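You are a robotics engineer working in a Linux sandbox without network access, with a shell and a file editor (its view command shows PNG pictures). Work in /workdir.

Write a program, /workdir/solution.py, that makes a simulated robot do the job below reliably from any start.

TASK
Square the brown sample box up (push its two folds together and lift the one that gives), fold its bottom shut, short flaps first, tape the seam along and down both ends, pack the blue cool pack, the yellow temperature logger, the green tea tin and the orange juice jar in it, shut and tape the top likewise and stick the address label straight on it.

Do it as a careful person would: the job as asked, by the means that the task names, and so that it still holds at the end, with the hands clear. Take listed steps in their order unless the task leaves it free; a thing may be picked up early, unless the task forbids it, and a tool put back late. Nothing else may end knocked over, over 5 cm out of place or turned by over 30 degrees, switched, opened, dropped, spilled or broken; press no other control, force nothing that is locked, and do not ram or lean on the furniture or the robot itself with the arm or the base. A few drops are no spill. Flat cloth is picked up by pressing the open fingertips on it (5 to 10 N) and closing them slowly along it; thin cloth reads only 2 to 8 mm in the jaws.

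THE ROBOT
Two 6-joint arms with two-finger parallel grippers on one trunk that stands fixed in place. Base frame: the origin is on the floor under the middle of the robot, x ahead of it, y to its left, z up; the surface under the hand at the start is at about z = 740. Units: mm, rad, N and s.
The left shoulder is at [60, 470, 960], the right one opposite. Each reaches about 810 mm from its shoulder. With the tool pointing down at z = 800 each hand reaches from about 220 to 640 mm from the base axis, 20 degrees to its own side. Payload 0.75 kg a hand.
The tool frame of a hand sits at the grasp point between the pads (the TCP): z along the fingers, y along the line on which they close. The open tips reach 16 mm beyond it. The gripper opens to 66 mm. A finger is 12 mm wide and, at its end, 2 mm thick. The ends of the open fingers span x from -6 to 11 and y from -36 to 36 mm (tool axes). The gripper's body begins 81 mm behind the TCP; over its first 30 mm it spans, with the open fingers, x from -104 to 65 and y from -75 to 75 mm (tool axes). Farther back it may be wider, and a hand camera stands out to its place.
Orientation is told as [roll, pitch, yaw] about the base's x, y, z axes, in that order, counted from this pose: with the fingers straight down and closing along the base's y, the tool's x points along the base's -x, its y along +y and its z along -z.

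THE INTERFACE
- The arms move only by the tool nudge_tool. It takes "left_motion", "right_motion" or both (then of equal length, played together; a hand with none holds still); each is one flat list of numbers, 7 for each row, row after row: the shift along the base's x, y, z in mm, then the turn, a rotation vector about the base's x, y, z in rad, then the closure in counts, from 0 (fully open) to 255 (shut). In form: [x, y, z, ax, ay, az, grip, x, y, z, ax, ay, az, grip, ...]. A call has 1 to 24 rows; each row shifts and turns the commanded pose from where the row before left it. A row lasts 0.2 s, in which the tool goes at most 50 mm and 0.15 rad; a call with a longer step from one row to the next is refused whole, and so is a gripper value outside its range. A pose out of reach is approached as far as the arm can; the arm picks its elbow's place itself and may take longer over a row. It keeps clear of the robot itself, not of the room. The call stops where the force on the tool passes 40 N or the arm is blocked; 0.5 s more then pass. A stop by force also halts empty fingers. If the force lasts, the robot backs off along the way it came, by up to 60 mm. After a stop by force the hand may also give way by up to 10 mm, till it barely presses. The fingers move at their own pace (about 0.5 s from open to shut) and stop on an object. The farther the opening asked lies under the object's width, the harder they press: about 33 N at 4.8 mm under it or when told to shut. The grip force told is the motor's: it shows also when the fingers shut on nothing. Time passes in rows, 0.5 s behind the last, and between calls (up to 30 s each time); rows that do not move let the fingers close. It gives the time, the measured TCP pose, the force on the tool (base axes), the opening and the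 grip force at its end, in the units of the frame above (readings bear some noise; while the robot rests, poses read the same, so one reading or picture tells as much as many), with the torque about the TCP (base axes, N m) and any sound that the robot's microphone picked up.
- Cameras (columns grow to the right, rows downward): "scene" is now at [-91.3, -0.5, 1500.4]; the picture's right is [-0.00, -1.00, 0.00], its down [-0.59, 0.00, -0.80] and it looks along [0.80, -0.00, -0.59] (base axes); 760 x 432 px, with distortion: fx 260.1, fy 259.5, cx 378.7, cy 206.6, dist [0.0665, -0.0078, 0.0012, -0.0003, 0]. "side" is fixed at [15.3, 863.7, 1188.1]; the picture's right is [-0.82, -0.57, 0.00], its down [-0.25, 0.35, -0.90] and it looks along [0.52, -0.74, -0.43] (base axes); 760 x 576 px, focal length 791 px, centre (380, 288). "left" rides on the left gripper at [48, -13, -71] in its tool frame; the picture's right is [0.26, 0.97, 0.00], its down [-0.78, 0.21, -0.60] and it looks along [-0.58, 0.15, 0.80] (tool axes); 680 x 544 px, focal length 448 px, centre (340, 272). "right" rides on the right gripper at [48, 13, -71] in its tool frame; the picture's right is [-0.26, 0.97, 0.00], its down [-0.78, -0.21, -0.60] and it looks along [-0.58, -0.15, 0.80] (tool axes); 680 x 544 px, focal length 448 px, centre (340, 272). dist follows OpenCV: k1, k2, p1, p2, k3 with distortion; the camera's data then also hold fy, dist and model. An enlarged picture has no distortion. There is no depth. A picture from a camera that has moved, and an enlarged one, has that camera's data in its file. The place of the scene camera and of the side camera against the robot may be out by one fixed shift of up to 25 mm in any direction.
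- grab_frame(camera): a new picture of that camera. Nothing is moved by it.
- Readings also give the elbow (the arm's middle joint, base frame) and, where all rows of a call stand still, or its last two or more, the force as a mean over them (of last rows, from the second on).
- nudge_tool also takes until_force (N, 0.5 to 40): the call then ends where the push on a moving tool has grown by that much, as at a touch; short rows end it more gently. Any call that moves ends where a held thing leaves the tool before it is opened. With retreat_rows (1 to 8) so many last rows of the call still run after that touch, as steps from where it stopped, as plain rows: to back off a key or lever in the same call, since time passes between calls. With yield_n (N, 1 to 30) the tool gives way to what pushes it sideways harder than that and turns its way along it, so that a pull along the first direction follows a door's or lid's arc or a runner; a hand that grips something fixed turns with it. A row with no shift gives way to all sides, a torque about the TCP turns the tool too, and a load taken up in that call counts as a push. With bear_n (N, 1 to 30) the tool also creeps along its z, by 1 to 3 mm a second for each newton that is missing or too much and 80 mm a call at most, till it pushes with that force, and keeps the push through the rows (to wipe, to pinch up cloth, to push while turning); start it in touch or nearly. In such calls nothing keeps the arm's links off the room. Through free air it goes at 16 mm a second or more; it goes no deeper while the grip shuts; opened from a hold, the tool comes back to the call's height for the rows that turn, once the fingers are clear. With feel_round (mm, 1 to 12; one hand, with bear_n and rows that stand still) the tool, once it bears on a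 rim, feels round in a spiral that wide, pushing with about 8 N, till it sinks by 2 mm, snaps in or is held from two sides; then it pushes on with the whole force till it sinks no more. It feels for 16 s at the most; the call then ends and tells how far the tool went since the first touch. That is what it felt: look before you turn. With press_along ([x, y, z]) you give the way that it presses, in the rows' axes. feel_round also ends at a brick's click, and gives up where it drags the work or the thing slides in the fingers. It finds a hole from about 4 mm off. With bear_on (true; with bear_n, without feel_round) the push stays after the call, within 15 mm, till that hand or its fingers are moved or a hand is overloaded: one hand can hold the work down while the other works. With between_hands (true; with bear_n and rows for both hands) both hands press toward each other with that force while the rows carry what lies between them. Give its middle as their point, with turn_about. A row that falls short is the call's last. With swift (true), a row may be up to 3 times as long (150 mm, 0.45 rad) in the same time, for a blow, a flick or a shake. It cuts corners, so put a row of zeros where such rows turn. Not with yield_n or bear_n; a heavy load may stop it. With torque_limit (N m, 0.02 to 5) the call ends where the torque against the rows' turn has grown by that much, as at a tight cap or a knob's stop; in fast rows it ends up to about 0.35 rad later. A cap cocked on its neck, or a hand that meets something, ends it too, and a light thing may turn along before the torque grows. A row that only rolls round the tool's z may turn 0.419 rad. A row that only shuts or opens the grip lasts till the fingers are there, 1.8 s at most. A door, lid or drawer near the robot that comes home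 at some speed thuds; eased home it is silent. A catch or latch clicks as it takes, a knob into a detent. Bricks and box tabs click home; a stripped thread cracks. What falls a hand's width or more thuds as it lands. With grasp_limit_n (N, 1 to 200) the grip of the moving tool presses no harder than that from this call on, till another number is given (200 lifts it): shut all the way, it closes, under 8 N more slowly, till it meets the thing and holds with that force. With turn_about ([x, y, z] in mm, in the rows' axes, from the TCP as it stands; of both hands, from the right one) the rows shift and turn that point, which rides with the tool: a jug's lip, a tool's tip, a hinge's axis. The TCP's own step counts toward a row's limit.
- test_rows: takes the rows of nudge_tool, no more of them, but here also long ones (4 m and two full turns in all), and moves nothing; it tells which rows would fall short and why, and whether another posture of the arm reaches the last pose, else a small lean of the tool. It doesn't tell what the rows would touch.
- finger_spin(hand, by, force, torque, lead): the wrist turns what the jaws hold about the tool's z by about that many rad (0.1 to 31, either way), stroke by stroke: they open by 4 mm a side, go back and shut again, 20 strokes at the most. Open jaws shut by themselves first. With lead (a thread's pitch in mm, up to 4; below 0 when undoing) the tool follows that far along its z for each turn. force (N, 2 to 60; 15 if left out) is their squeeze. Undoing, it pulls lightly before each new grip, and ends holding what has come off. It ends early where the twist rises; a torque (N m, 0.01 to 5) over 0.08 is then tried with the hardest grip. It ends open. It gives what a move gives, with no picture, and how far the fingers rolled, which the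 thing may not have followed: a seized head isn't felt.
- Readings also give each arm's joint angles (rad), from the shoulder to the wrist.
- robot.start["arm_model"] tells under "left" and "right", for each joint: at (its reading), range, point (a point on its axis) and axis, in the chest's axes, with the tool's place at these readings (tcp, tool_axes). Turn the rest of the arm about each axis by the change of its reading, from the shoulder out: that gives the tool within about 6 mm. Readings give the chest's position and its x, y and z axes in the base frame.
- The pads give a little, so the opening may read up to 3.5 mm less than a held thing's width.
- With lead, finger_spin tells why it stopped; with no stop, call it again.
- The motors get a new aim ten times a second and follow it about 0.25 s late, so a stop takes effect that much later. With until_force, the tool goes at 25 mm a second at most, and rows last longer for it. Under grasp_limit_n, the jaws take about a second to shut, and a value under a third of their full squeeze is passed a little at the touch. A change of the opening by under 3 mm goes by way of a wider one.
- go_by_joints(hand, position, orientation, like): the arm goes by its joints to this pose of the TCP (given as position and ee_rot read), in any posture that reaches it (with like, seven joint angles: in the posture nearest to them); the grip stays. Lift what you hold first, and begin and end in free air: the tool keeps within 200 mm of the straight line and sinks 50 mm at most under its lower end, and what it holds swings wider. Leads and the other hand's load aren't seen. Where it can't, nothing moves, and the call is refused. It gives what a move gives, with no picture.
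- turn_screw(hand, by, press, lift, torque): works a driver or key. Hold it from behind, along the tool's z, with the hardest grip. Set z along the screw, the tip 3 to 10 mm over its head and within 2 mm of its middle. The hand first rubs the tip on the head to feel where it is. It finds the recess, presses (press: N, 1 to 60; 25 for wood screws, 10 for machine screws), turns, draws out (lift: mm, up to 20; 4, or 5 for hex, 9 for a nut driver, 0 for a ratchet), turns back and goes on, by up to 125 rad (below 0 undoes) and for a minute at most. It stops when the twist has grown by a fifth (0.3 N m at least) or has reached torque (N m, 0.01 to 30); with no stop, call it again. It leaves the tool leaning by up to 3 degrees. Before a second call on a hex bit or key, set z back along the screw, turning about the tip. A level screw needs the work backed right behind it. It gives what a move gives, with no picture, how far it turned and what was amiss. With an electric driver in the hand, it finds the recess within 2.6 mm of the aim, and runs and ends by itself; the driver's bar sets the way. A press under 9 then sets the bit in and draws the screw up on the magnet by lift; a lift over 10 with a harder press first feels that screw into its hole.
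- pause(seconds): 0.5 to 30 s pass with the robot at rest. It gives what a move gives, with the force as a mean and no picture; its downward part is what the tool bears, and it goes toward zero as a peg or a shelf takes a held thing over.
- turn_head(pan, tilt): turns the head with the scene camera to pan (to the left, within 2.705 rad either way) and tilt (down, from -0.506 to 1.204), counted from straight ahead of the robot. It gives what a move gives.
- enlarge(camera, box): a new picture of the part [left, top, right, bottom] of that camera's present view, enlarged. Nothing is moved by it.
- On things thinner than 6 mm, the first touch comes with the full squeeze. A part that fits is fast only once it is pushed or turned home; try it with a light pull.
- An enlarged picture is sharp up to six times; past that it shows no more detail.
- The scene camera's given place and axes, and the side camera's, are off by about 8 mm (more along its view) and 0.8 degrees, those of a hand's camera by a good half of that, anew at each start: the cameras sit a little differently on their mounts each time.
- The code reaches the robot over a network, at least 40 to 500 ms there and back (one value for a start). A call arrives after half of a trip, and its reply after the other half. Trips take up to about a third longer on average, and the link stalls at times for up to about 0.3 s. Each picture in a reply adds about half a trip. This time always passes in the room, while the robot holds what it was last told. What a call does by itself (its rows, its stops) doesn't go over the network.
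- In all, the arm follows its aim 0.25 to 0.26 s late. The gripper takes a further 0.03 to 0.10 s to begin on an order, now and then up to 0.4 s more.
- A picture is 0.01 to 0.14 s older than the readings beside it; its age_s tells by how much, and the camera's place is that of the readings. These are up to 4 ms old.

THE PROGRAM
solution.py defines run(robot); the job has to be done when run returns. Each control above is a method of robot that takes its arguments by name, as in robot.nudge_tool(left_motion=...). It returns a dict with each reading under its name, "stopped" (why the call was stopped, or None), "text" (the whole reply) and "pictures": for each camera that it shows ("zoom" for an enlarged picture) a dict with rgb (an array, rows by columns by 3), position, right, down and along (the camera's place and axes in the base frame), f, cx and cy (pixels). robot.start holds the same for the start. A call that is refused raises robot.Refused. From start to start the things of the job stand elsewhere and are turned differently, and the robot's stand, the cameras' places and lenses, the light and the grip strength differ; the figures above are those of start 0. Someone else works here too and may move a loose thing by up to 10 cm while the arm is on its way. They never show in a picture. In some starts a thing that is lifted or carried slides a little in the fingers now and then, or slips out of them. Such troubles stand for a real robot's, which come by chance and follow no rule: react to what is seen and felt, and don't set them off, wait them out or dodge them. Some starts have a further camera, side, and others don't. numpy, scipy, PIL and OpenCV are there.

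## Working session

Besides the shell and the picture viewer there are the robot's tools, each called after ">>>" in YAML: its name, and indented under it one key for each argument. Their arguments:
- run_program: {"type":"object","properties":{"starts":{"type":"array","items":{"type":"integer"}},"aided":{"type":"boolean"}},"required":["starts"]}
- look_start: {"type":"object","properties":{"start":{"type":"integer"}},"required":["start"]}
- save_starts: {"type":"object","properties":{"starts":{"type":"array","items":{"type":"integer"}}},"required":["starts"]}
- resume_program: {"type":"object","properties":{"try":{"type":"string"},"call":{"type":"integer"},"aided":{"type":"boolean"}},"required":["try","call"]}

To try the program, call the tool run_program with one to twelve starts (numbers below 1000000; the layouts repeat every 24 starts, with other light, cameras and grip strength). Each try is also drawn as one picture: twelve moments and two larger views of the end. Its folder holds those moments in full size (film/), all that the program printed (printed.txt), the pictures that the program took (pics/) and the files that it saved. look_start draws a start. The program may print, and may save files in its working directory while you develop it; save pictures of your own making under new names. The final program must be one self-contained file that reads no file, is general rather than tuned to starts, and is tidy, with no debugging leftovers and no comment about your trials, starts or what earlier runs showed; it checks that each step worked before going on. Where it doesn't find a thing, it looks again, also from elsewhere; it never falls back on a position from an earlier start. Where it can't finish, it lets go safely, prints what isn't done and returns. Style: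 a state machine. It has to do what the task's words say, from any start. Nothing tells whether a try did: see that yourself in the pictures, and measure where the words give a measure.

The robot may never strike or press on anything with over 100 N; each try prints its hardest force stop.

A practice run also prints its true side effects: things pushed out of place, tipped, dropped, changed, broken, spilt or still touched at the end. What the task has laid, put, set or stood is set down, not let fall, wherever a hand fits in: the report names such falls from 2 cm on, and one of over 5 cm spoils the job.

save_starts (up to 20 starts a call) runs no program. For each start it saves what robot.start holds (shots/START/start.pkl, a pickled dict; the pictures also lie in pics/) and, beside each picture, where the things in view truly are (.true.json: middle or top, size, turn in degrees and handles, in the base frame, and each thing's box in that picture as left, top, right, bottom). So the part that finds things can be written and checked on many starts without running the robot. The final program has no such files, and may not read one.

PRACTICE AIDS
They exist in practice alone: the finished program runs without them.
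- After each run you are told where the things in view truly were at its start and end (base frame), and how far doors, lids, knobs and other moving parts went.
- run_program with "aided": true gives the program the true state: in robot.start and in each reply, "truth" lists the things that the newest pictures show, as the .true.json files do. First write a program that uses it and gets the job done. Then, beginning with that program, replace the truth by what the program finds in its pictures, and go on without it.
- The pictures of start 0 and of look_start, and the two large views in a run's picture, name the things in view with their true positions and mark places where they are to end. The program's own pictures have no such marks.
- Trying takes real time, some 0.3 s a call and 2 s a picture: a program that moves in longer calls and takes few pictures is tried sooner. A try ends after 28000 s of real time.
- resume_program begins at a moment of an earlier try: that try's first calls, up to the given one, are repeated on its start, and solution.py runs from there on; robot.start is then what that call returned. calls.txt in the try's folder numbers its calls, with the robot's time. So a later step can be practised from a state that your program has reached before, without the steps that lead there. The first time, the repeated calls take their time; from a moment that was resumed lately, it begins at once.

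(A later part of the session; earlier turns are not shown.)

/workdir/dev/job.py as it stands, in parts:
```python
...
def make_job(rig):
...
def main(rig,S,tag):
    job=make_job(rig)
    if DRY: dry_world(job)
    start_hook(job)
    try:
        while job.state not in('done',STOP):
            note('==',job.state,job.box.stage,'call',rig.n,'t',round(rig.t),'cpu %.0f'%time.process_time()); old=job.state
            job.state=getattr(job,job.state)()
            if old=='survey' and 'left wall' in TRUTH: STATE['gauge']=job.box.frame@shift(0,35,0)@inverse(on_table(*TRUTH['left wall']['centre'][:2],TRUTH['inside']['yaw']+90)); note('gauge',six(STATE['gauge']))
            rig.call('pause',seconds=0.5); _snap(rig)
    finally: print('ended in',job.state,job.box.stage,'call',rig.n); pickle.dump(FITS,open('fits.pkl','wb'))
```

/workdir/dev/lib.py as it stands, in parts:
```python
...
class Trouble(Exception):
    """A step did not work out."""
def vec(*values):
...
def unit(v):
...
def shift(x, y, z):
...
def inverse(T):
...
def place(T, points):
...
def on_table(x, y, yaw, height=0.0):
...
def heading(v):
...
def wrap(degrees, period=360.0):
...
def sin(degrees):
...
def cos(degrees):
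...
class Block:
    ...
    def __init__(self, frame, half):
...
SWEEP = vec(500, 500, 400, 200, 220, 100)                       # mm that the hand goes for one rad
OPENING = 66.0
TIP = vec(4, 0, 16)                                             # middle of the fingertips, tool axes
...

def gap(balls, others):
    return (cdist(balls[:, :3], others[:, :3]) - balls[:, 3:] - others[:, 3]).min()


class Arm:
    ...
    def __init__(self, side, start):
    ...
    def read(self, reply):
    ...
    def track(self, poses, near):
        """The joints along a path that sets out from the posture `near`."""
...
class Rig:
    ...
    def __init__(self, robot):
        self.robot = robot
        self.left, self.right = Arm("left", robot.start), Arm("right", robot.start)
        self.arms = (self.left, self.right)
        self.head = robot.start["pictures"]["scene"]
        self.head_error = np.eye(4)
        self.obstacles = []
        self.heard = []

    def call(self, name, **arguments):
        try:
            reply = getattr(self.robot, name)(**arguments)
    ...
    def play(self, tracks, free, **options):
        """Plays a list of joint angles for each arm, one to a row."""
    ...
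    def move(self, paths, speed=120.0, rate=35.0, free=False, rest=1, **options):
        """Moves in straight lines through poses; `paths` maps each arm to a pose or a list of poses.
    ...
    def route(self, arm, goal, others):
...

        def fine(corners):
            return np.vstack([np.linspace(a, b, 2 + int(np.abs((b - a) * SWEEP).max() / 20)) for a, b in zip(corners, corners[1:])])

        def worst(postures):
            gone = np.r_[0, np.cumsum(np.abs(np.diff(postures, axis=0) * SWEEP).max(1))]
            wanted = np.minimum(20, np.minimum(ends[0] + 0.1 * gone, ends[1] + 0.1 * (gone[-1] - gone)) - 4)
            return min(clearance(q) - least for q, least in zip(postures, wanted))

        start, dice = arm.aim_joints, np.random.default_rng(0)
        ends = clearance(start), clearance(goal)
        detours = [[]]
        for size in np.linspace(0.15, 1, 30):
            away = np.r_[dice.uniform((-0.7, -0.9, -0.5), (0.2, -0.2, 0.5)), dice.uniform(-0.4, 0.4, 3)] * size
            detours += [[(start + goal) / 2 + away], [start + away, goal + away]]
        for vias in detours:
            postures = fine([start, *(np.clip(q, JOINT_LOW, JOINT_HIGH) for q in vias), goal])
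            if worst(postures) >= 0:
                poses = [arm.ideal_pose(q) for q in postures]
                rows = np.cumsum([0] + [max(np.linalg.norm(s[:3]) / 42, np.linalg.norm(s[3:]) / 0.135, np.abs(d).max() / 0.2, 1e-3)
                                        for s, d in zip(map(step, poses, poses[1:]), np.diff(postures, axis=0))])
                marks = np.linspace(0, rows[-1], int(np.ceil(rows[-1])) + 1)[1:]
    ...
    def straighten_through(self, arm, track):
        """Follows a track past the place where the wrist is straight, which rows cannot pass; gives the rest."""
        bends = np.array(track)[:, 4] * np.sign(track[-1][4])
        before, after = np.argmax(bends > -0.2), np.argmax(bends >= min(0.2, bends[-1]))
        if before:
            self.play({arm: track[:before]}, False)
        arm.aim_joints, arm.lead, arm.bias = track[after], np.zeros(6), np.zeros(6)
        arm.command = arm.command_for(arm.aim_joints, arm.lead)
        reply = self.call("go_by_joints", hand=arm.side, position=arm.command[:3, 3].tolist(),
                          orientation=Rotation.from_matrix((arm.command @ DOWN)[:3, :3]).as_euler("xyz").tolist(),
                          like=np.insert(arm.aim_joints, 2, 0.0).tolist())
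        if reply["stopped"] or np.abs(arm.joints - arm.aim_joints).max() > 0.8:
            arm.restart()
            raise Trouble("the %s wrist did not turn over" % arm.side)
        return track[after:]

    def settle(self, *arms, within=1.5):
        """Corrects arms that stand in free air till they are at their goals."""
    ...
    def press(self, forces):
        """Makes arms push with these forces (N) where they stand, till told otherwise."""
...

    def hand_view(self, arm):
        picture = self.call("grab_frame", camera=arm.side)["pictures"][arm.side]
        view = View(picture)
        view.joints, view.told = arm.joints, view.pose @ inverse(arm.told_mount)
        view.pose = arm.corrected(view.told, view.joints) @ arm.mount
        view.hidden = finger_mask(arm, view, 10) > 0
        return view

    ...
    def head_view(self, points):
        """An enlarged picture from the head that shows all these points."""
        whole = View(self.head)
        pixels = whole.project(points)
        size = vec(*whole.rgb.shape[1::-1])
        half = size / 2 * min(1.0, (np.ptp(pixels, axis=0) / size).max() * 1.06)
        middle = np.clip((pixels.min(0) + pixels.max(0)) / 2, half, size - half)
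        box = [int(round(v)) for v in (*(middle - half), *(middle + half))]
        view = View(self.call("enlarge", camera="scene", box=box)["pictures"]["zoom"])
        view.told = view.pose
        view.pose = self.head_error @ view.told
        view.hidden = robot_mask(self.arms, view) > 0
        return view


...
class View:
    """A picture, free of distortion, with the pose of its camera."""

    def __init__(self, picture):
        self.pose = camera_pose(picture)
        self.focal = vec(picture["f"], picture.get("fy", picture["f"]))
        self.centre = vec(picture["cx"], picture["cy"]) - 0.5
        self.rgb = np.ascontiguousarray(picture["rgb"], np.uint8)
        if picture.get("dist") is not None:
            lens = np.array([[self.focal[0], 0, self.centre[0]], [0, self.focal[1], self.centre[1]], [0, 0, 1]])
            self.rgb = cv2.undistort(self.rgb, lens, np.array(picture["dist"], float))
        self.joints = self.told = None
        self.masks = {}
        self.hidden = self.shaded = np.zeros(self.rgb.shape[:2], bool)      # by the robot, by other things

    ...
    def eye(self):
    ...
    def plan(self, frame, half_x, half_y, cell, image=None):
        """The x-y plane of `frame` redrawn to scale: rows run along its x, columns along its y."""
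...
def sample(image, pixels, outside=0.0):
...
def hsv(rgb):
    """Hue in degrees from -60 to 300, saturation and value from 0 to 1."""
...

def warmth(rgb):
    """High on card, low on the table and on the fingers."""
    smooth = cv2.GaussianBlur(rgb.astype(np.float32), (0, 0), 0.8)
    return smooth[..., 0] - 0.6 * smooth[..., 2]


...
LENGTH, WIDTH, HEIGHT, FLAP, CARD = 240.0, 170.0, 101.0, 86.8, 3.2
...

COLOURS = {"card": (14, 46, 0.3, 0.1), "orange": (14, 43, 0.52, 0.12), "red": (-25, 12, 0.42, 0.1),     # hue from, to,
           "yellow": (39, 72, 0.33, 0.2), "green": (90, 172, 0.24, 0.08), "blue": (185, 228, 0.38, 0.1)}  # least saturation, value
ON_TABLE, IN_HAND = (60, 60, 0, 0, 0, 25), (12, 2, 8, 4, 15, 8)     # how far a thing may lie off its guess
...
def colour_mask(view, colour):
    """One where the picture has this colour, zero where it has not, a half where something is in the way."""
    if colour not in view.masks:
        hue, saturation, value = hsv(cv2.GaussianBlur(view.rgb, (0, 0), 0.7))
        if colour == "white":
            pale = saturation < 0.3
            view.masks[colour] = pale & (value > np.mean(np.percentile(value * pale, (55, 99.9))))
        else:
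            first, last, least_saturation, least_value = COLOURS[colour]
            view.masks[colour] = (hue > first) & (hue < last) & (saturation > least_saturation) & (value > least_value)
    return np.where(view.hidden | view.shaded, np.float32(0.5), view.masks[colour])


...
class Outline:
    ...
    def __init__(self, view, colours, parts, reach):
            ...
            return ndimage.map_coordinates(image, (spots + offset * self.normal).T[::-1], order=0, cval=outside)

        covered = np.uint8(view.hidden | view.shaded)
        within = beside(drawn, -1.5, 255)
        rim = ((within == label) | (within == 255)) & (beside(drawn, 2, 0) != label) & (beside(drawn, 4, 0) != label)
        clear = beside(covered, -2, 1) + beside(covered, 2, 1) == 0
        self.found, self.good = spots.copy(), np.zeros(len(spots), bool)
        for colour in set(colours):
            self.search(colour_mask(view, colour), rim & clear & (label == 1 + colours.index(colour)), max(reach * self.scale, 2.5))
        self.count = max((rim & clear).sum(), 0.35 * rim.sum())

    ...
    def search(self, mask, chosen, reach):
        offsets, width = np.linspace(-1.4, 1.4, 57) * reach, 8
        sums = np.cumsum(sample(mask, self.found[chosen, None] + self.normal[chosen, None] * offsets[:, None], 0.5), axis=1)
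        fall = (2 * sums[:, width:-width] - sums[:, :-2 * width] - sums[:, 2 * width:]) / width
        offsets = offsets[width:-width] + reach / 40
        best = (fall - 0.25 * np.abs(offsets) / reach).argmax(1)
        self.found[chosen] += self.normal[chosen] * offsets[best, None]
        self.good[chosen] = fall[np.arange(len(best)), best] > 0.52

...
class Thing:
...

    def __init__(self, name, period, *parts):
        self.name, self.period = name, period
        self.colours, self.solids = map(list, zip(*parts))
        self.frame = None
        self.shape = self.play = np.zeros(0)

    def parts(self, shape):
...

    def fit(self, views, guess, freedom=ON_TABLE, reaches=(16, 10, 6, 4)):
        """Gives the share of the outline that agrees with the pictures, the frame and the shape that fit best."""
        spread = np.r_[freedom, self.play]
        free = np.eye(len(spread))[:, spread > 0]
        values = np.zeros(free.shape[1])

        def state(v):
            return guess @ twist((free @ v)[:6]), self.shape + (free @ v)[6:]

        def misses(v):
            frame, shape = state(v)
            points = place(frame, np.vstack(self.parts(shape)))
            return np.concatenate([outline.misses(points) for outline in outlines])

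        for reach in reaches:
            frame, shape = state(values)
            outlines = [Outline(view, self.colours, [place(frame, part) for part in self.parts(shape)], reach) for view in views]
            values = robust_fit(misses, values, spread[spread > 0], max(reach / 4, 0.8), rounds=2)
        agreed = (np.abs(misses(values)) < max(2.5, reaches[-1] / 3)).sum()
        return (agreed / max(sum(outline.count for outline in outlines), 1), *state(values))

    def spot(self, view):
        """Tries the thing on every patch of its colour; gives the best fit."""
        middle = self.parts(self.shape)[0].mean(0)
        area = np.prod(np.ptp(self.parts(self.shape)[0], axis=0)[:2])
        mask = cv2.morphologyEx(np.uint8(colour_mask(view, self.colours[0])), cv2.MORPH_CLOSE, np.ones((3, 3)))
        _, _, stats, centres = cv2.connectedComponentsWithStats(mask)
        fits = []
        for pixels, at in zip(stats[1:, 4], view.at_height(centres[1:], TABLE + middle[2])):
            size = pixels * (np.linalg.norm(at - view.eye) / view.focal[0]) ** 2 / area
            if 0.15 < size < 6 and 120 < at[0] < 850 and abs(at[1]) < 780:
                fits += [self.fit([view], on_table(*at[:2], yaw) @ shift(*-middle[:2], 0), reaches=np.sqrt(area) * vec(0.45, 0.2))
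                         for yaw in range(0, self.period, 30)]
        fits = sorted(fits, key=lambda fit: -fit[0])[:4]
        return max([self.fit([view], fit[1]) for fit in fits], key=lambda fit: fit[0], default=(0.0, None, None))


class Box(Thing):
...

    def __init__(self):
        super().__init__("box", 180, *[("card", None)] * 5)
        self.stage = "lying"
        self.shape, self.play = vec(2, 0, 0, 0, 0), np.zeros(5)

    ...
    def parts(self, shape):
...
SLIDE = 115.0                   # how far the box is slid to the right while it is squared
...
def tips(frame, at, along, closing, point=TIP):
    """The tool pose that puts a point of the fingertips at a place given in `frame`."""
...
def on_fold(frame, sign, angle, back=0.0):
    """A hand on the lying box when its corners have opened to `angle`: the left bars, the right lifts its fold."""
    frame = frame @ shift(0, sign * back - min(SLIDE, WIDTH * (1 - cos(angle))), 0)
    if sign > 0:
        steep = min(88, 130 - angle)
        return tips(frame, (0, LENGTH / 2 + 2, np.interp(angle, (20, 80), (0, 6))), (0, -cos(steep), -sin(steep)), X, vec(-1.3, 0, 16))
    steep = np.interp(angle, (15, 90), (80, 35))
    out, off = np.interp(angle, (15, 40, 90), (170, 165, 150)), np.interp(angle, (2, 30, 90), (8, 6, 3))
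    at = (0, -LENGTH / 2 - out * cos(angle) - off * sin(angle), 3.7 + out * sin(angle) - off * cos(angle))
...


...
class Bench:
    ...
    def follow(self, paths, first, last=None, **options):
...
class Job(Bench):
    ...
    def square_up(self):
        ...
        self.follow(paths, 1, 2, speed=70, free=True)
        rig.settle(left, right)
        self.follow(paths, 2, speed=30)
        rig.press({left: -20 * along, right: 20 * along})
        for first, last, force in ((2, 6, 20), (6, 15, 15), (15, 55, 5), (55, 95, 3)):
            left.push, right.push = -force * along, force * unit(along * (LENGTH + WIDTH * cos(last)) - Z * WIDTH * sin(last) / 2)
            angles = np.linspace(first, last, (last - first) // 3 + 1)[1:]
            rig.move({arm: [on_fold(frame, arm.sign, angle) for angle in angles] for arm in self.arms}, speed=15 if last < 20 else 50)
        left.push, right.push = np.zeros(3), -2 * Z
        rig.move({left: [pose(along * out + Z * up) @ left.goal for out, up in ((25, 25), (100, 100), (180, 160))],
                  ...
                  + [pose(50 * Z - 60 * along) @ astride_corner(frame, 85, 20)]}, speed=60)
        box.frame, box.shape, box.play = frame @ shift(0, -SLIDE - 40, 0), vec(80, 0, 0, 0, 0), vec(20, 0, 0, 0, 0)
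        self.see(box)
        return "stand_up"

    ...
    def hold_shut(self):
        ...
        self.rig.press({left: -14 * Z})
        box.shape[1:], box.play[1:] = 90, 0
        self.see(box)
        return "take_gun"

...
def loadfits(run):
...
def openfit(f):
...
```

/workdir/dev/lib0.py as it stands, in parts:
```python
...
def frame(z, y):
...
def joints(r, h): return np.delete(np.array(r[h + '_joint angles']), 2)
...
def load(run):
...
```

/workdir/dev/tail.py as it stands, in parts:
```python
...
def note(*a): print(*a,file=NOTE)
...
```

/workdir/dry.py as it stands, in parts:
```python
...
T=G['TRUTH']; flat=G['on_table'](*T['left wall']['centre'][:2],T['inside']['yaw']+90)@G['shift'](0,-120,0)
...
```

View /workdir/v/m.png

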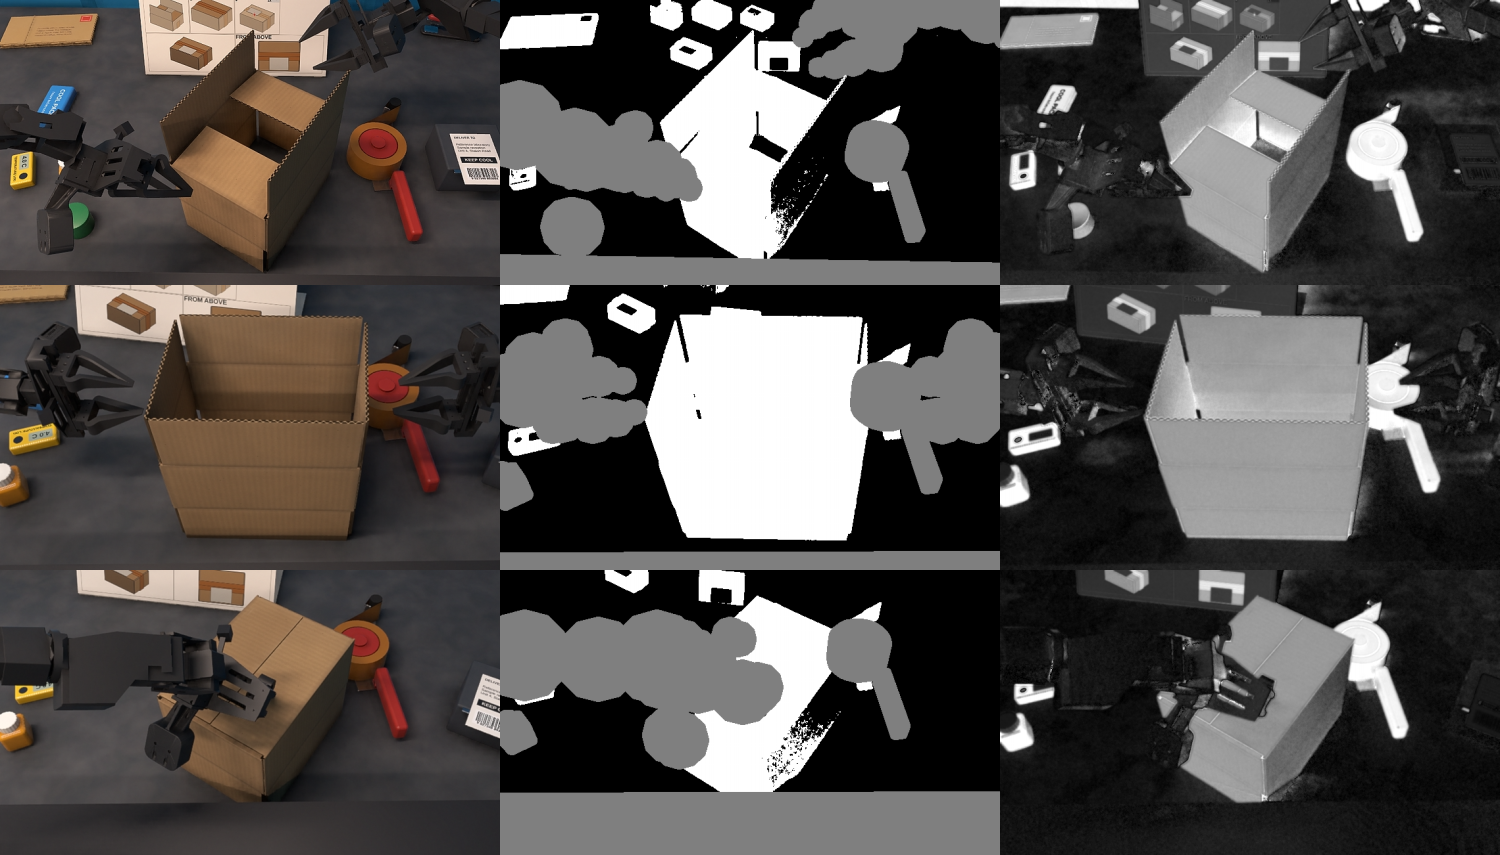

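```bash
cd /workdir/dev && cat > a20.py <<'E'
from lib import *
import json
np.set_printoptions(precision=2,suppress=True,linewidth=200)
for i in range(24):
    st=pickle.load(open(f'/workdir/shots/{i}/start.pkl','rb')); v=View(st['pictures']['scene'])
    tab=v.plan(on_table(480,0,0),230,600,6).reshape(1,-1,3); h,s,val=hsv(tab)
    g=np.median(tab[(s<.3)&(val>.15)&(val<.6)],axis=0); c=np.median(tab[(s>.3)&(h>14)&(h<46)],axis=0)
    H,S,V=hsv(v.rgb); m=(V>.6)&(S<.33); m[:150]=0; m[300:]=0; m[:,:270]=0; m[:,450:]=0; w=np.median(v.rgb[m],axis=0)
    f=lambda x:(x[0]-x[2])/x.max()
    o=[]
    for k in('left','right'):
        r=st['pictures'][k]['rgb']; H,S,V=hsv(r); o.append(f(np.median(r[(S<.3)&(V>.15)&(V<.6)],axis=0)))
    print(i,g,'%.2f'%f(g),'card',c,'%.2f wb %.2f'%(f(c),f(c/g)),'white',w,'%.2f wb %.2f'%(f(w),f(w/g)),np.array(o))
E
python3 a20.py
```

```text
0 [66. 65. 67.] -0.01 card [173. 132.  93.] 0.46 wb 0.47 white [239. 221. 205.] 0.14 wb 0.16 [-0.04 -0.12]
1 [64. 62. 62.] 0.03 card [155. 119.  81.] 0.48 wb 0.46 white [158.  159.  134.5] 0.15 wb 0.12 [-0.04  0.  ]
2 [93. 88. 84.] 0.10 card [188. 142.  95.] 0.49 wb 0.44 white [172.5 143.5 116.5] 0.32 wb 0.25 [0.09 0.12]
3 [70. 66. 65.] 0.07 card [176. 132.  90.] 0.49 wb 0.45 white [174. 181. 149.] 0.14 wb 0.07 [0.12 0.16]
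4 [81. 83. 85.] -0.05 card [185. 150. 106.] 0.43 wb 0.45 white [249. 243. 229.] 0.08 wb 0.12 [0.03 0.02]
5 [71. 70. 69.] 0.03 card [174. 135.  91.] 0.48 wb 0.46 white [nan nan nan] nan wb nan [0.07 0.  ]
6 [87. 81. 78.] 0.10 card [177. 132.  88.] 0.50 wb 0.45 white [186.  154.5 126.5] 0.32 wb 0.24 [ 0.04 -0.03]
7 [97. 83. 77.] 0.21 card [204. 141.  90.] 0.56 wb 0.44 white [nan nan nan] nan wb nan [-0.03 -0.02]
8 [74. 72. 68.] 0.08 card [166. 129.  84.] 0.49 wb 0.45 white [197. 186. 165.] 0.16 wb 0.09 [0.12 0.  ]
9 [102.  98.  94.] 0.08 card [206. 157. 107.] 0.48 wb 0.44 white [189. 159. 127.] 0.33 wb 0.27 [0.04 0.04]
10 [88. 84. 84.] 0.05 card [171. 130.  91.] 0.47 wb 0.44 white [156. 136. 118.] 0.24 wb 0.21 [0.05 0.08]
11 [78. 78. 81.] -0.04 card [207. 165. 117.] 0.43 wb 0.46 white [188.5 161.5 133. ] 0.29 wb 0.32 [0.08 0.07]
12 [87. 83. 83.] 0.05 card [187. 143.  99.] 0.47 wb 0.45 white [158. 132. 109.] 0.31 wb 0.28 [0.12 0.04]
13 [76. 74. 71.] 0.07 card [183. 142.  94.] 0.49 wb 0.45 white [254. 240. 211.] 0.17 wb 0.11 [0.06 0.05]
14 [64. 63. 66.] -0.03 card [177. 137.  96.] 0.46 wb 0.47 white [182. 181. 139.] 0.24 wb 0.26 [0.   0.03]
15 [75. 74. 81.] -0.07 card [192. 149. 110.] 0.43 wb 0.47 white [169.5 140.  118.5] 0.30 wb 0.35 [0.01 0.04]
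16 [78. 74. 72.] 0.08 card [194. 146.  96.] 0.51 wb 0.46 white [162. 137. 111.] 0.31 wb 0.26 [0.08 0.08]
17 [91. 87. 86.] 0.05 card [182. 139.  96.] 0.47 wb 0.44 white [254. 246. 230.] 0.09 wb 0.04 [0.05 0.04]
18 [100.  97.  96.] 0.04 card [227. 177. 123.] 0.46 wb 0.44 white [169. 155. 144.] 0.15 wb 0.11 [0.05 0.17]
19 [45. 45. 45.] 0.00 card [118.  90.  61.] 0.48 wb 0.48 white [180. 167. 152.] 0.16 wb 0.16 [0.03 0.  ]
20 [75. 70. 68.] 0.09 card [155. 114.  77.] 0.50 wb 0.45 white [219. 197. 179.] 0.18 wb 0.10 [ 0.03 -0.04]
21 [105. 100.  94.] 0.10 card [215. 164. 110.] 0.49 wb 0.43 white [199. 171. 139.] 0.30 wb 0.22 [0.14 0.05]
22 [100.  97.  96.] 0.04 card [227. 176. 122.] 0.46 wb 0.44 white [167. 139. 112.] 0.33 wb 0.30 [ 0.06 -0.02]
23 [83. 79. 76.] 0.08 card [194. 146.  96.] 0.51 wb 0.46 white [129. 176. 124.] 0.03 wb -0.03 [0.08 0.1 ]
numpy/_core/fromnumeric.py:3860: RuntimeWarning: Mean of empty slice.
  return _methods._mean(a, axis=axis, dtype=dtype,
numpy/_core/_methods.py:136: RuntimeWarning: invalid value encountered in divide
  ret = um.true_divide(
```

```bash
cd /workdir && cat > ed.py <<'E'
def sub(f,*pairs):
    f=[g for g in __import__('glob').glob('/workdir/src/*.py') if g.split('/')[-1].startswith(str(f))][0] if isinstance(f,int) else '/workdir/'+f
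    s=open(f).read()
    for a,b in zip(pairs[::2],pairs[1::2]):
        assert s.count(a)==1,(s.count(a),a)
        s=s.replace(a,b)
    open(f,'w').write(s)
def redef(f,name,text):
    """replace def/class `name` (top level or method) by text"""
    import re,glob
    f=[g for g in glob.glob('/workdir/src/*.py') if g.split('/')[-1].startswith(str(f))][0]; s=open(f).read()
    m=list(re.finditer(r'^( *)(def|class) %s\b.*\n(?:(?:\1 +.*)?\n)*'%name,s,re.M)); assert len(m)==1,(name,len(m)); m=m[0]
    body=m.group(0); tail=body[len(body.rstrip('\n')):]
    open(f,'w').write(s[:m.start()]+(text.strip('\n')+tail if text else '')+s[m.end():])
E
python3 - <<'E'
from ed import *
sub(30,'''    def __init__(self, picture):
        self.pose''','''    def __init__(self, picture, gains=(1, 1, 1)):
        self.pose''',
'''np.ascontiguousarray(picture["rgb"], np.uint8)''','''np.uint8(np.clip(picture["rgb"] * vec(*gains) + 0.5, 0, 255))''',
'''def warmth(rgb):''','''def white_balance(rgb):
    """The gains that make the table and the robot grey."""
    _, saturation, value = hsv(rgb)
    grey = np.median([(70, 70, 70), *rgb[(saturation < 0.3) & (value > 0.12) & (value < 0.6)][::20]], axis=0)
    return grey.mean() / grey


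def warmth(rgb):''')
sub(20,'''        self.heard = []

''','''        self.heard = []
        self.gains = {}

''',
'''    def hand_view(self, arm):
        picture = self.call("grab_frame", camera=arm.side)["pictures"][arm.side]
        view = View(picture)
''','''    def develop(self, camera, picture):
        if camera not in self.gains:
            self.gains[camera] = white_balance(picture["rgb"])
        return View(picture, self.gains[camera])

    def hand_view(self, arm):
        view = self.develop(arm.side, self.call("grab_frame", camera=arm.side)["pictures"][arm.side])
''',
'''View(self.call("enlarge", camera="scene", box=box)["pictures"]["zoom"])''','''self.develop("scene", self.call("enlarge", camera="scene", box=box)["pictures"]["zoom"])''',
'''dice.uniform(-0.4, 0.4, 3)] * size''','''dice.uniform(-0.4, 0.4, 3) * (1, 0, 1)] * size''',
'''        def fine(corners):
            return''','''        def fine(corners):
            corners = corners[:1] + [q for a, b in zip(corners, corners[1:]) for q in (*wrist_turn(a, b), b)]
            return''',
'''def gap(balls, others):''','''def wrist_turn(a, b):
    """If the wrist straightens between two postures: those just before and after, alike in all other joints."""
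    if a[4] * b[4] >= 0:
        return ()
    straight = a + (b - a) * a[4] / (a[4] - b[4])
    return [straight + np.copysign(WRIST_BEND, q[4]) * np.eye(6)[4] for q in (a, b)]


def gap(balls, others):''',
'''OPENING = 66.0''','''WRIST_BEND = 0.22                                               # rows do not lead a straighter wrist well
OPENING = 66.0''',
'''        bends = np.array(track)[:, 4] * np.sign(track[-1][4])
        before, after = np.argmax(bends > -0.2), np.argmax(bends >= min(0.2, bends[-1]))
        if before:
            self.play({arm: track[:before]}, False)
        arm.aim_joints, arm.lead, arm.bias = track[after], np.zeros(6), np.zeros(6)
''','''        before, after = max(map(wrist_turn, [arm.aim_joints] + track, track), key=len)
        self.play({arm: [q for q in track if q[4] / before[4] > 1] + [before]}, False)
        arm.aim_joints, arm.lead, arm.bias = after, np.zeros(6), np.zeros(6)
''',
'''        return track[after:]''','''        return [q for q in track[:-1] if q[4] / after[4] > 1] + track[-1:]''')
sub(50,'''COLOURS = {"card": (14, 46, 0.3, 0.1), "orange": (14, 43, 0.52, 0.12), "red": (-25, 12, 0.42, 0.1),     # hue from, to,
           "yellow": (39, 72, 0.33, 0.2), "green": (90, 172, 0.24, 0.08), "blue": (185, 228, 0.38, 0.1)}  # least saturation, value''',
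'''COLOURS = {                     # hue from and to, saturations at which it begins to count and counts fully, least value
    "card": (14, 48, 0.1, 0.36, 0.08), "orange": (14, 44, 0.45, 0.58, 0.12), "red": (-25, 12, 0.33, 0.48, 0.1),
    "yellow": (40, 72, 0.25, 0.4, 0.2), "green": (90, 172, 0.17, 0.32, 0.08), "blue": (185, 228, 0.3, 0.46, 0.1)}''',
'''            first, last, least_saturation, least_value = COLOURS[colour]
            view.masks[colour] = (hue > first) & (hue < last) & (saturation > least_saturation) & (value > least_value)''',
'''            first, last, faint, full, least = COLOURS[colour]
            view.masks[colour] = ((hue > first) & (hue < last) & (value > least)) * np.clip((saturation - faint) / (full - faint), 0, 1)''',
'''np.uint8(colour_mask(view, self.colours[0]))''','''np.uint8(colour_mask(view, self.colours[0]) > 0.6)''',
'''fall[np.arange(len(best)), best] > 0.52''','''fall[np.arange(len(best)), best] > 0.502''')
sub(55,'''        steep = min(88, 130 - angle)
        return tips(frame, (0, LENGTH / 2 + 2, np.interp(angle, (20, 80), (0, 6))), (0, -cos(steep), -sin(steep)), X, vec(-1.3, 0, 16))''',
'''        steep = min(73, 130 - angle)
        at = (0, LENGTH / 2 + 1, 10 * cos(steep) + np.interp(angle, (25, 40), (0, 2)))
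        return tips(frame, at, (0, -cos(steep), -sin(steep)), X, vec(-1.3, 0, 16))''')
sub(60,'''        rig.settle(left, right)
        self.follow(paths, 2, speed=30)
        rig.press({left: -20 * along, right: 20 * along})
        for first, last, force in ((2, 6, 20), (6, 15, 15), (15, 55, 5), (55, 95, 3)):
            left.push, right.push = -force * along, force * unit(along * (LENGTH + WIDTH * cos(last)) - Z * WIDTH * sin(last) / 2)
            angles = np.linspace(first, last, (last - first) // 3 + 1)[1:]
            rig.move({arm: [on_fold(frame, arm.sign, angle) for angle in angles] for arm in self.arms}, speed=15 if last < 20 else 50)
''','''        rig.settle(left, right, within=2.5)
        self.follow(paths, 2, 3, speed=30)
        left.push, right.push = -4 * Z, -2 * Z
        self.follow(paths, 3, speed=30)
        rig.press({left: -20 * along - 5 * Z, right: 20 * along - 2 * Z})

        def span():
            return np.linalg.norm(place(left.now, TIP) - place(right.now, (4, -33, 8)))

        def open_corners(first, last, force, down, speed):
            left.push = -force * along - down * Z
            right.push = force * unit(along * (LENGTH + WIDTH * cos(last)) - Z * WIDTH * sin(last) / 2)
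            angles = np.linspace(first, last, abs(last - first) // 3 + 1)[1:]
            rig.move({arm: [on_fold(frame, arm.sign, angle) for angle in angles] for arm in self.arms}, speed=speed)

        flat = span()
        open_corners(2, 12, 20, 5, 15)
        open_corners(12, 25, 14, 3, 25)
        note('span',flat,span())
        if span() > flat - 4:
            open_corners(25, 2, 5, 2, 50)
            raise Trouble("the box stayed flat")
        open_corners(25, 55, 5, 0, 50)
        open_corners(55, 95, 3, 0, 50)
''','''        box.shape[1:], box.play[1:] = 90, 0
''','''        box.shape[:], box.play[:] = 90, 0
''')
E
./b dev/job.py; cat > dev/a21.py <<'E'
from lib import *
import sys
np.set_printoptions(precision=1,suppress=True,linewidth=200)
for run in sys.argv[1:]:
  for f in loadfits(run):
    if f['name']!='box' or f['shape'][0]==2 or f['gauge'] is None or None in f['views']: continue
    t,vs=openfit(f)
    if t.shape[1]==90: t.shape[0]=90; t.play[0]=0
    q,t.frame,t.shape=t.fit(vs,f['guess']); I=inverse(t.centre)@f['gauge']; T=vs[0].truth
    print(run,f['n'],f['state'],'q %.2f -> %.2f'%(f['r'][0],q),t.shape,' '.join(f"{n[:2]}{place(I,T[n]['centre'])[:2]}" for n in('left wall','right wall') if n in T),T.get('left wall',{}).get('now'))
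E
cd dev; python3 a21.py 034_3 034_14
```

```text
034_3 65 square_up q 0.28 -> 0.16 [86.4  0.   0.   0.   0. ] le[ 0.5 95. ] ri[   0.5 -148. ] 87.5
034_3 66 square_up q 0.70 -> 0.11 [87.4  0.   0.   0.   0. ] le[  0.4 122.2] ri[   0.4 -120.8] 87.5
034_3 66 square_up q 0.65 -> 0.10 [70.1  0.   0.   0.   0. ] le[ 5.4 12.5] ri[5.4 7.4] 87.5
034_3 66 square_up q 0.28 -> 0.11 [78.1  0.   0.   0.   0. ] le[ 2.1 68.9] ri[  2.1 -15.9] 87.5
034_3 66 square_up q 0.14 -> 0.11 [79.6  0.   0.   0.   0. ] le[   1.7 -138.1] ri[ 1.7 79.5] 87.5
034_3 67 square_up q 0.62 -> 0.43 [81.2  0.   0.   0.   0. ] le[  1.3 112.5] ri[   1.3 -130.5] 87.5
034_3 70 stand_up q 0.68 -> 0.49 [81.2  0.   0.   0.   0. ] le[  1.3 112.3] ri[   1.3 -130.7] 87.5
034_3 83 stand_up q 0.83 -> 0.60 [83.3  0.   0.   0.   0. ] le[  2.1 121.6] ri[   1.6 -122.4] 83.3
034_3 85 fold_short_flaps q 0.85 -> 0.54 [83.2  0.   0.   0.   0. ] le[  2.2 121.8] ri[   1.7 -122.3] 83.3
034_3 87 fold_short_flaps q 0.82 -> 0.57 [83.1  0.   0.   0.   0. ] le[  2.4 121.8] ri[   1.7 -122.3] 83.3
034_3 92 fold_long_flaps q 0.89 -> 0.77 [89.5  0.   0.  88.  88. ] le[  1.2 121.1] ri[  -0.5 -122. ] 89.7
034_3 97 fold_long_flaps q 0.79 -> 0.66 [89.6  0.   0.  88.  88. ] le[  0.6 121. ] ri[   0.1 -122.1] 89.7
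034_3 108 fold_long_flaps q 0.63 -> 0.35 [87.8  0.   0.  88.  88. ] le[  1.2 120.9] ri[   1.5 -123. ] 87.7
034_3 110 fold_long_flaps q 0.68 -> 0.42 [88.6  0.   0.  88.  88. ] le[ -0.1 120.8] ri[   1.7 -123.1] 87.7
034_3 121 hold_shut q 0.80 -> 0.42 [90.  45.1 44.9 88.  88. ] le[  0.4 120.7] 90.0
034_3 125 hold_shut q 0.83 -> 0.58 [90. 90. 90. 90. 90.] le[ -1.9 120.6] ri[  -0.6 -123.5] 89.9
034_14 73 square_up q 0.83 -> 0.73 [77.8  0.   0.   0.   0. ] le[  0.2 122. ] ri[  -0.8 -121.8] 77.9
034_14 76 stand_up q 0.81 -> 0.73 [77.9  0.   0.   0.   0. ] le[  0.2 120.8] ri[  -0.8 -123. ] 77.7
034_14 88 stand_up q 0.70 -> 0.69 [87.5  0.   0.   0.   0. ] le[ -1.2 122.7] ri[  -2.1 -121.4] 87.4
034_14 90 fold_short_flaps q 0.69 -> 0.68 [87.5  0.   0.   0.   0. ] le[ -1.2 122.7] ri[  -2.  -121.4] 87.4
034_14 92 fold_short_flaps q 0.69 -> 0.72 [87.5  0.   0.   0.   0. ] le[ -1.3 122.7] ri[  -1.9 -121.4] 87.4
034_14 97 fold_long_flaps q 0.85 -> 0.83 [88.6  0.   0.  88.  88. ] le[ -2.8 123.4] ri[  -4.7 -120.7] 89.3
034_14 105 fold_long_flaps q 0.72 -> 0.69 [88.9  0.   0.  88.  88. ] le[ -2.8 123.1] ri[  -4.2 -121. ] 89.3
034_14 116 fold_long_flaps q 0.65 -> 0.37 [87.2  0.   0.  88.  88. ] le[  3.4 122. ] ri[   1.9 -122. ] 87.7
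034_14 121 fold_long_flaps q 0.70 -> 0.41 [87.9  0.   0.  88.  88. ] le[  3.2 122.2] ri[   3.  -121.8] 87.7
034_14 131 hold_shut q 0.61 -> 0.55 [86.9 51.1 39.7 88.  88. ] le[  2.7 121.3] ri[  -5.5 -122.7] 89.5
034_14 139 hold_shut q 0.80 -> 0.58 [90. 90. 90. 90. 90.] le[ -3.2 122.2] ri[  -1.5 -122.5] 89.6
```

```bash
cd /workdir && python3 - <<'E'
from ed import *
sub(50,'''    """One where the picture has this colour, zero where it has not, a half where something is in the way."""''','''    """How much each pixel has of this colour, from zero to one."""''',
'''    return np.where(view.hidden | view.shaded, np.float32(0.5), view.masks[colour])''','''    return view.masks[colour] * np.float32(~(view.hidden | view.shaded))''',
'''            self.search(colour_mask(view, colour), rim & clear & (label == 1 + colours.index(colour)), max(reach * self.scale, 2.5))''',
'''            chosen = rim & clear & (label == 1 + colours.index(colour))
            self.search(colour_mask(view, colour), covered, chosen, max(reach * self.scale, 2.5))''')
redef(50,'search','''
    def search(self, mask, covered, chosen, reach):
        """Moves the chosen points to where the colour falls off most steeply."""
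        pitch = reach / 20
        width = max(8, round(2.5 / pitch))
        offsets = np.arange(-20 - width, 21 + width) * pitch
        lines = self.found[chosen, None] + self.normal[chosen, None] * offsets[:, None]
        sums, unseen = np.cumsum(sample(mask, lines), axis=1), np.cumsum(sample(covered, lines, 1), axis=1)
        fall = (2 * sums[:, width:-width] - sums[:, :-2 * width] - sums[:, 2 * width:]
                - unseen[:, 2 * width:] + unseen[:, width:-width]) / width
        offsets = offsets[width:-width] + pitch / 2
        best = (fall - 0.25 * np.abs(offsets) / reach).argmax(1)
        self.found[chosen] += self.normal[chosen] * offsets[best, None]
        self.good[chosen] = fall[np.arange(len(best)), best] > 0.25
''')
E
./b dev/job.py; cd dev; python3 a21.py 034_3 034_14
```

```text
034_3 65 square_up q 0.28 -> 0.30 [84.7  0.   0.   0.   0. ] le[ 0.7 92.5] ri[   0.7 -150.5] 87.5
034_3 66 square_up q 0.70 -> 0.70 [80.8  0.   0.   0.   0. ] le[  1.4 113.5] ri[   1.4 -129.4] 87.5
034_3 66 square_up q 0.65 -> 0.69 [75.9  0.   0.   0.   0. ] le[2.8 4.4] ri[ 2.8 -0.2] 87.5
034_3 66 square_up q 0.28 -> 0.31 [73.8  0.   0.   0.   0. ] le[ 3.7 67.9] ri[  3.7 -15.9] 87.5
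034_3 66 square_up q 0.14 -> 0.17 [81.  0.  0.  0.  0.] le[   1.4 -141.6] ri[ 1.4 87.6] 87.5
034_3 67 square_up q 0.62 -> 0.60 [81.3  0.   0.   0.   0. ] le[  1.3 112.7] ri[   1.3 -130.3] 87.5
034_3 70 stand_up q 0.68 -> 0.63 [81.3  0.   0.   0.   0. ] le[  1.3 112.6] ri[   1.3 -130.3] 87.5
034_3 83 stand_up q 0.83 -> 0.82 [83.3  0.   0.   0.   0. ] le[  2.2 121.6] ri[   1.8 -122.5] 83.3
034_3 85 fold_short_flaps q 0.85 -> 0.82 [83.2  0.   0.   0.   0. ] le[  2.4 121.7] ri[   1.8 -122.4] 83.3
034_3 87 fold_short_flaps q 0.82 -> 0.82 [83.2  0.   0.   0.   0. ] le[  2.5 121.7] ri[   1.7 -122.4] 83.3
034_3 92 fold_long_flaps q 0.89 -> 0.90 [89.5  0.   0.  88.  88. ] le[  0.6 121. ] ri[  -0.4 -122.1] 89.7
034_3 97 fold_long_flaps q 0.79 -> 0.83 [89.6  0.   0.  88.  88. ] le[  0.6 120.9] ri[  -0.  -122.2] 89.7
034_3 108 fold_long_flaps q 0.63 -> 0.88 [86.6  0.   0.  88.  88. ] le[  1.6 120. ] ri[  -1.2 -123.9] 87.7
034_3 110 fold_long_flaps q 0.68 -> 0.82 [87.8  0.   0.  88.  88. ] le[  1.4 120.4] ri[  -1.4 -123.4] 87.7
034_3 121 hold_shut q 0.80 -> 0.93 [89.8 49.4 45.  88.  88. ] le[  0.1 120.4] 90.0
034_3 125 hold_shut q 0.83 -> 0.95 [90. 90. 90. 90. 90.] le[ -1.5 120.5] ri[  -0.8 -123.6] 89.9
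034_14 73 square_up q 0.83 -> 0.83 [77.7  0.   0.   0.   0. ] le[  0.3 122.1] ri[  -0.7 -121.6] 77.9
034_14 76 stand_up q 0.81 -> 0.85 [77.8  0.   0.   0.   0. ] le[  0.2 120.9] ri[  -0.8 -122.8] 77.7
034_14 88 stand_up q 0.70 -> 0.74 [87.5  0.   0.   0.   0. ] le[ -1.1 122.8] ri[  -2.  -121.3] 87.4
034_14 90 fold_short_flaps q 0.69 -> 0.75 [87.4  0.   0.   0.   0. ] le[ -1.1 122.8] ri[  -2.  -121.3] 87.4
034_14 92 fold_short_flaps q 0.69 -> 0.76 [87.4  0.   0.   0.   0. ] le[ -1.  122.7] ri[  -2.1 -121.4] 87.4
034_14 97 fold_long_flaps q 0.85 -> 0.84 [88.6  0.   0.  88.  88. ] le[ -2.7 123.3] ri[  -4.7 -120.7] 89.3
034_14 105 fold_long_flaps q 0.72 -> 0.71 [88.9  0.   0.  88.  88. ] le[ -2.7 123. ] ri[  -4.1 -121.1] 89.3
034_14 116 fold_long_flaps q 0.65 -> 0.70 [86.  0.  0. 88. 88.] le[  4.2 122.1] ri[  -4.  -121.8] 87.7
034_14 121 fold_long_flaps q 0.70 -> 0.74 [86.3  0.   0.  88.  88. ] le[  3.6 122.2] ri[  -4.  -121.7] 87.7
034_14 131 hold_shut q 0.61 -> 0.81 [87.1 51.  40.1 88.  88. ] le[  2.1 121.7] ri[  -5.1 -122.3] 89.5
034_14 139 hold_shut q 0.80 -> 0.91 [90. 90. 90. 90. 90.] le[ -2.9 122.2] ri[  -1.7 -122.4] 89.6
```

```bash
cd /workdir && python3 - <<'E'
from ed import *
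sub(50,'''freedom=ON_TABLE, reaches=(16, 10, 6, 4)):''','''freedom=ON_TABLE, reaches=None):''',
'''        spread = np.r_[freedom, self.play]
''','''        spread, reaches = np.r_[freedom, self.play], reaches or self.reaches
''',
'''    def __init__(self, name, period, *parts):''','''    reaches = (16, 10, 6, 4)    # how far from the outline its edges are looked for, round by round

    def __init__(self, name, period, *parts):''',
'''reaches=np.sqrt(area) * vec(0.45, 0.2))''','''reaches=[*area ** 0.5 * vec(0.45, 0.2)])''',
'''    def __init__(self):
        super().__init__("box"''','''    reaches = (40, 22, 12, 6, 4)

    def __init__(self):
        super().__init__("box"''',
'''        return max([self.fit([view], fit[1]) for fit in fits], key=lambda fit: fit[0], default=(0.0, None, None))''',
'''        return max([self.fit([view], fit[1]) for fit in fits], key=likelihood, default=(0.0, None, None))''',
'''        middle = self.parts(self.shape)[0].mean(0)
''','''        def likelihood(fit):
            turned = 0 if self.frame is None else wrap(heading(fit[1][:, 0]) - heading(self.frame[:, 0]), self.period)
            return fit[0] - abs(turned) / 600

        middle = self.parts(self.shape)[0].mean(0)
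''')
sub(60,'''frame @ shift(0, -SLIDE - 40, 0), vec(80, 0, 0, 0, 0), vec(20''','''frame @ shift(0, -SLIDE - 60, 0), vec(88, 0, 0, 0, 0), vec(20''')
E
./b dev/job.py; cd dev; cat > a22.py <<'E'
from lib import *
np.set_printoptions(precision=1,suppress=True,linewidth=200)
for run,n in (('034_3',65),('034_14',73)):
  f=[f for f in loadfits(run) if f['n']==n][0]
  for a in (72,80,88,92):
    t,vs=openfit(f); t.shape[0]=a
    q,t.frame,t.shape=t.fit(vs,f['guess']@shift(0,-20,0)); I=inverse(t.centre)@f['gauge']; T=vs[0].truth
    print(run,a,'q %.2f -> %.2f'%(f['r'][0],q),t.shape,' '.join(f"{n[:2]}{place(I,T[n]['centre'])[:2]}" for n in('left wall','right wall') if n in T),T.get('left wall',{}).get('now'))
E
python3 a22.py;  python3 a21.py 034_3 034_14 | cut -c1-110 | awk 'NR>7' | sed -n '1~3p'; cd ..; ./dry.py 3 | tail -3
```

```text
034_3 72 q 0.28 -> 0.62 [81.3  0.   0.   0.   0. ] le[  1.3 113.2] ri[   1.3 -129.8] 87.5
034_3 80 q 0.28 -> 0.78 [87.8  0.   0.   0.   0. ] le[  0.4 121.1] ri[   0.4 -121.9] 87.5
034_3 88 q 0.28 -> 0.78 [87.8  0.   0.   0.   0. ] le[  0.4 121.1] ri[   0.4 -121.9] 87.5
034_3 92 q 0.28 -> 0.78 [87.7  0.   0.   0.   0. ] le[  0.4 121.1] ri[   0.4 -122. ] 87.5
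034_14 72 q 0.83 -> 0.83 [77.7  0.   0.   0.   0. ] le[  0.3 122.2] ri[  -0.7 -121.6] 77.9
034_14 80 q 0.83 -> 0.83 [77.7  0.   0.   0.   0. ] le[  0.2 122.1] ri[  -0.8 -121.6] 77.9
034_14 88 q 0.83 -> 0.50 [85.5  0.   0.   0.   0. ] le[ -1.4 109.9] ri[  -2.4 -133.8] 77.9
034_14 92 q 0.83 -> 0.48 [86.5  0.   0.   0.   0. ] le[ -1.5 110.2] ri[  -2.5 -133.6] 77.9
034_3 83 stand_up q 0.83 -> 0.82 [83.3  0.   0.   0.   0. ] le[  2.2 121.6] ri[   1.8 -122.4] 83.3
034_3 92 fold_long_flaps q 0.89 -> 0.90 [89.5  0.   0.  88.  88. ] le[  0.6 121. ] ri[  -0.4 -122.1] 89.7
034_3 110 fold_long_flaps q 0.68 -> 0.83 [87.8  0.   0.  88.  88. ] le[  1.5 120.5] ri[  -1.7 -123.4] 87.7
034_14 73 square_up q 0.83 -> 0.83 [77.7  0.   0.   0.   0. ] le[  0.2 122.1] ri[  -0.8 -121.6] 77.9
034_14 90 fold_short_flaps q 0.69 -> 0.75 [87.4  0.   0.   0.   0. ] le[ -1.1 122.8] ri[  -2.  -121.3] 87.4
034_14 105 fold_long_flaps q 0.72 -> 0.71 [88.9  0.   0.  88.  88. ] le[ -2.7 123. ] ri[  -4.2 -121.1] 89.3
034_14 131 hold_shut q 0.61 -> 0.81 [87.1 51.  40.1 88.  88. ] le[  2.2 121.7] ri[  -5.2 -122.3] 89.5
JUMP turn_over right [ 0.9  0.1  2.3  0.  -0.4 -1.2] [ 1.   0.1  2.3  0.5 -0.4 -1.5]
ended in done top call 406
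dry ok 406 calls 727 s
```

```bash
cd /workdir && python3 - <<'E'
from ed import *
sub(60,'''vec(88, 0, 0, 0, 0), vec(20''','''vec(81, 0, 0, 0, 0), vec(20''')
sub('dev/job.py',"""if old=='survey' and 'left wall' in TRUTH: STATE['gauge']=job.box.frame@shift(0,35,0)@inverse(on_table(*TRUTH['left wall']['centre'][:2],TRUTH['inside']['yaw']+90))""",
"""if old=='survey' and 'left wall' in T0: STATE['gauge']=job.box.frame@shift(0,35,0)@inverse(on_table(*T0['left wall']['centre'][:2],T0['inside']['yaw']+90))""",
"""    job=make_job(rig)
""","""    job=make_job(rig); T0=dict(TRUTH)
""")
E
./b dev/job.py
```

```text
(no output)
```

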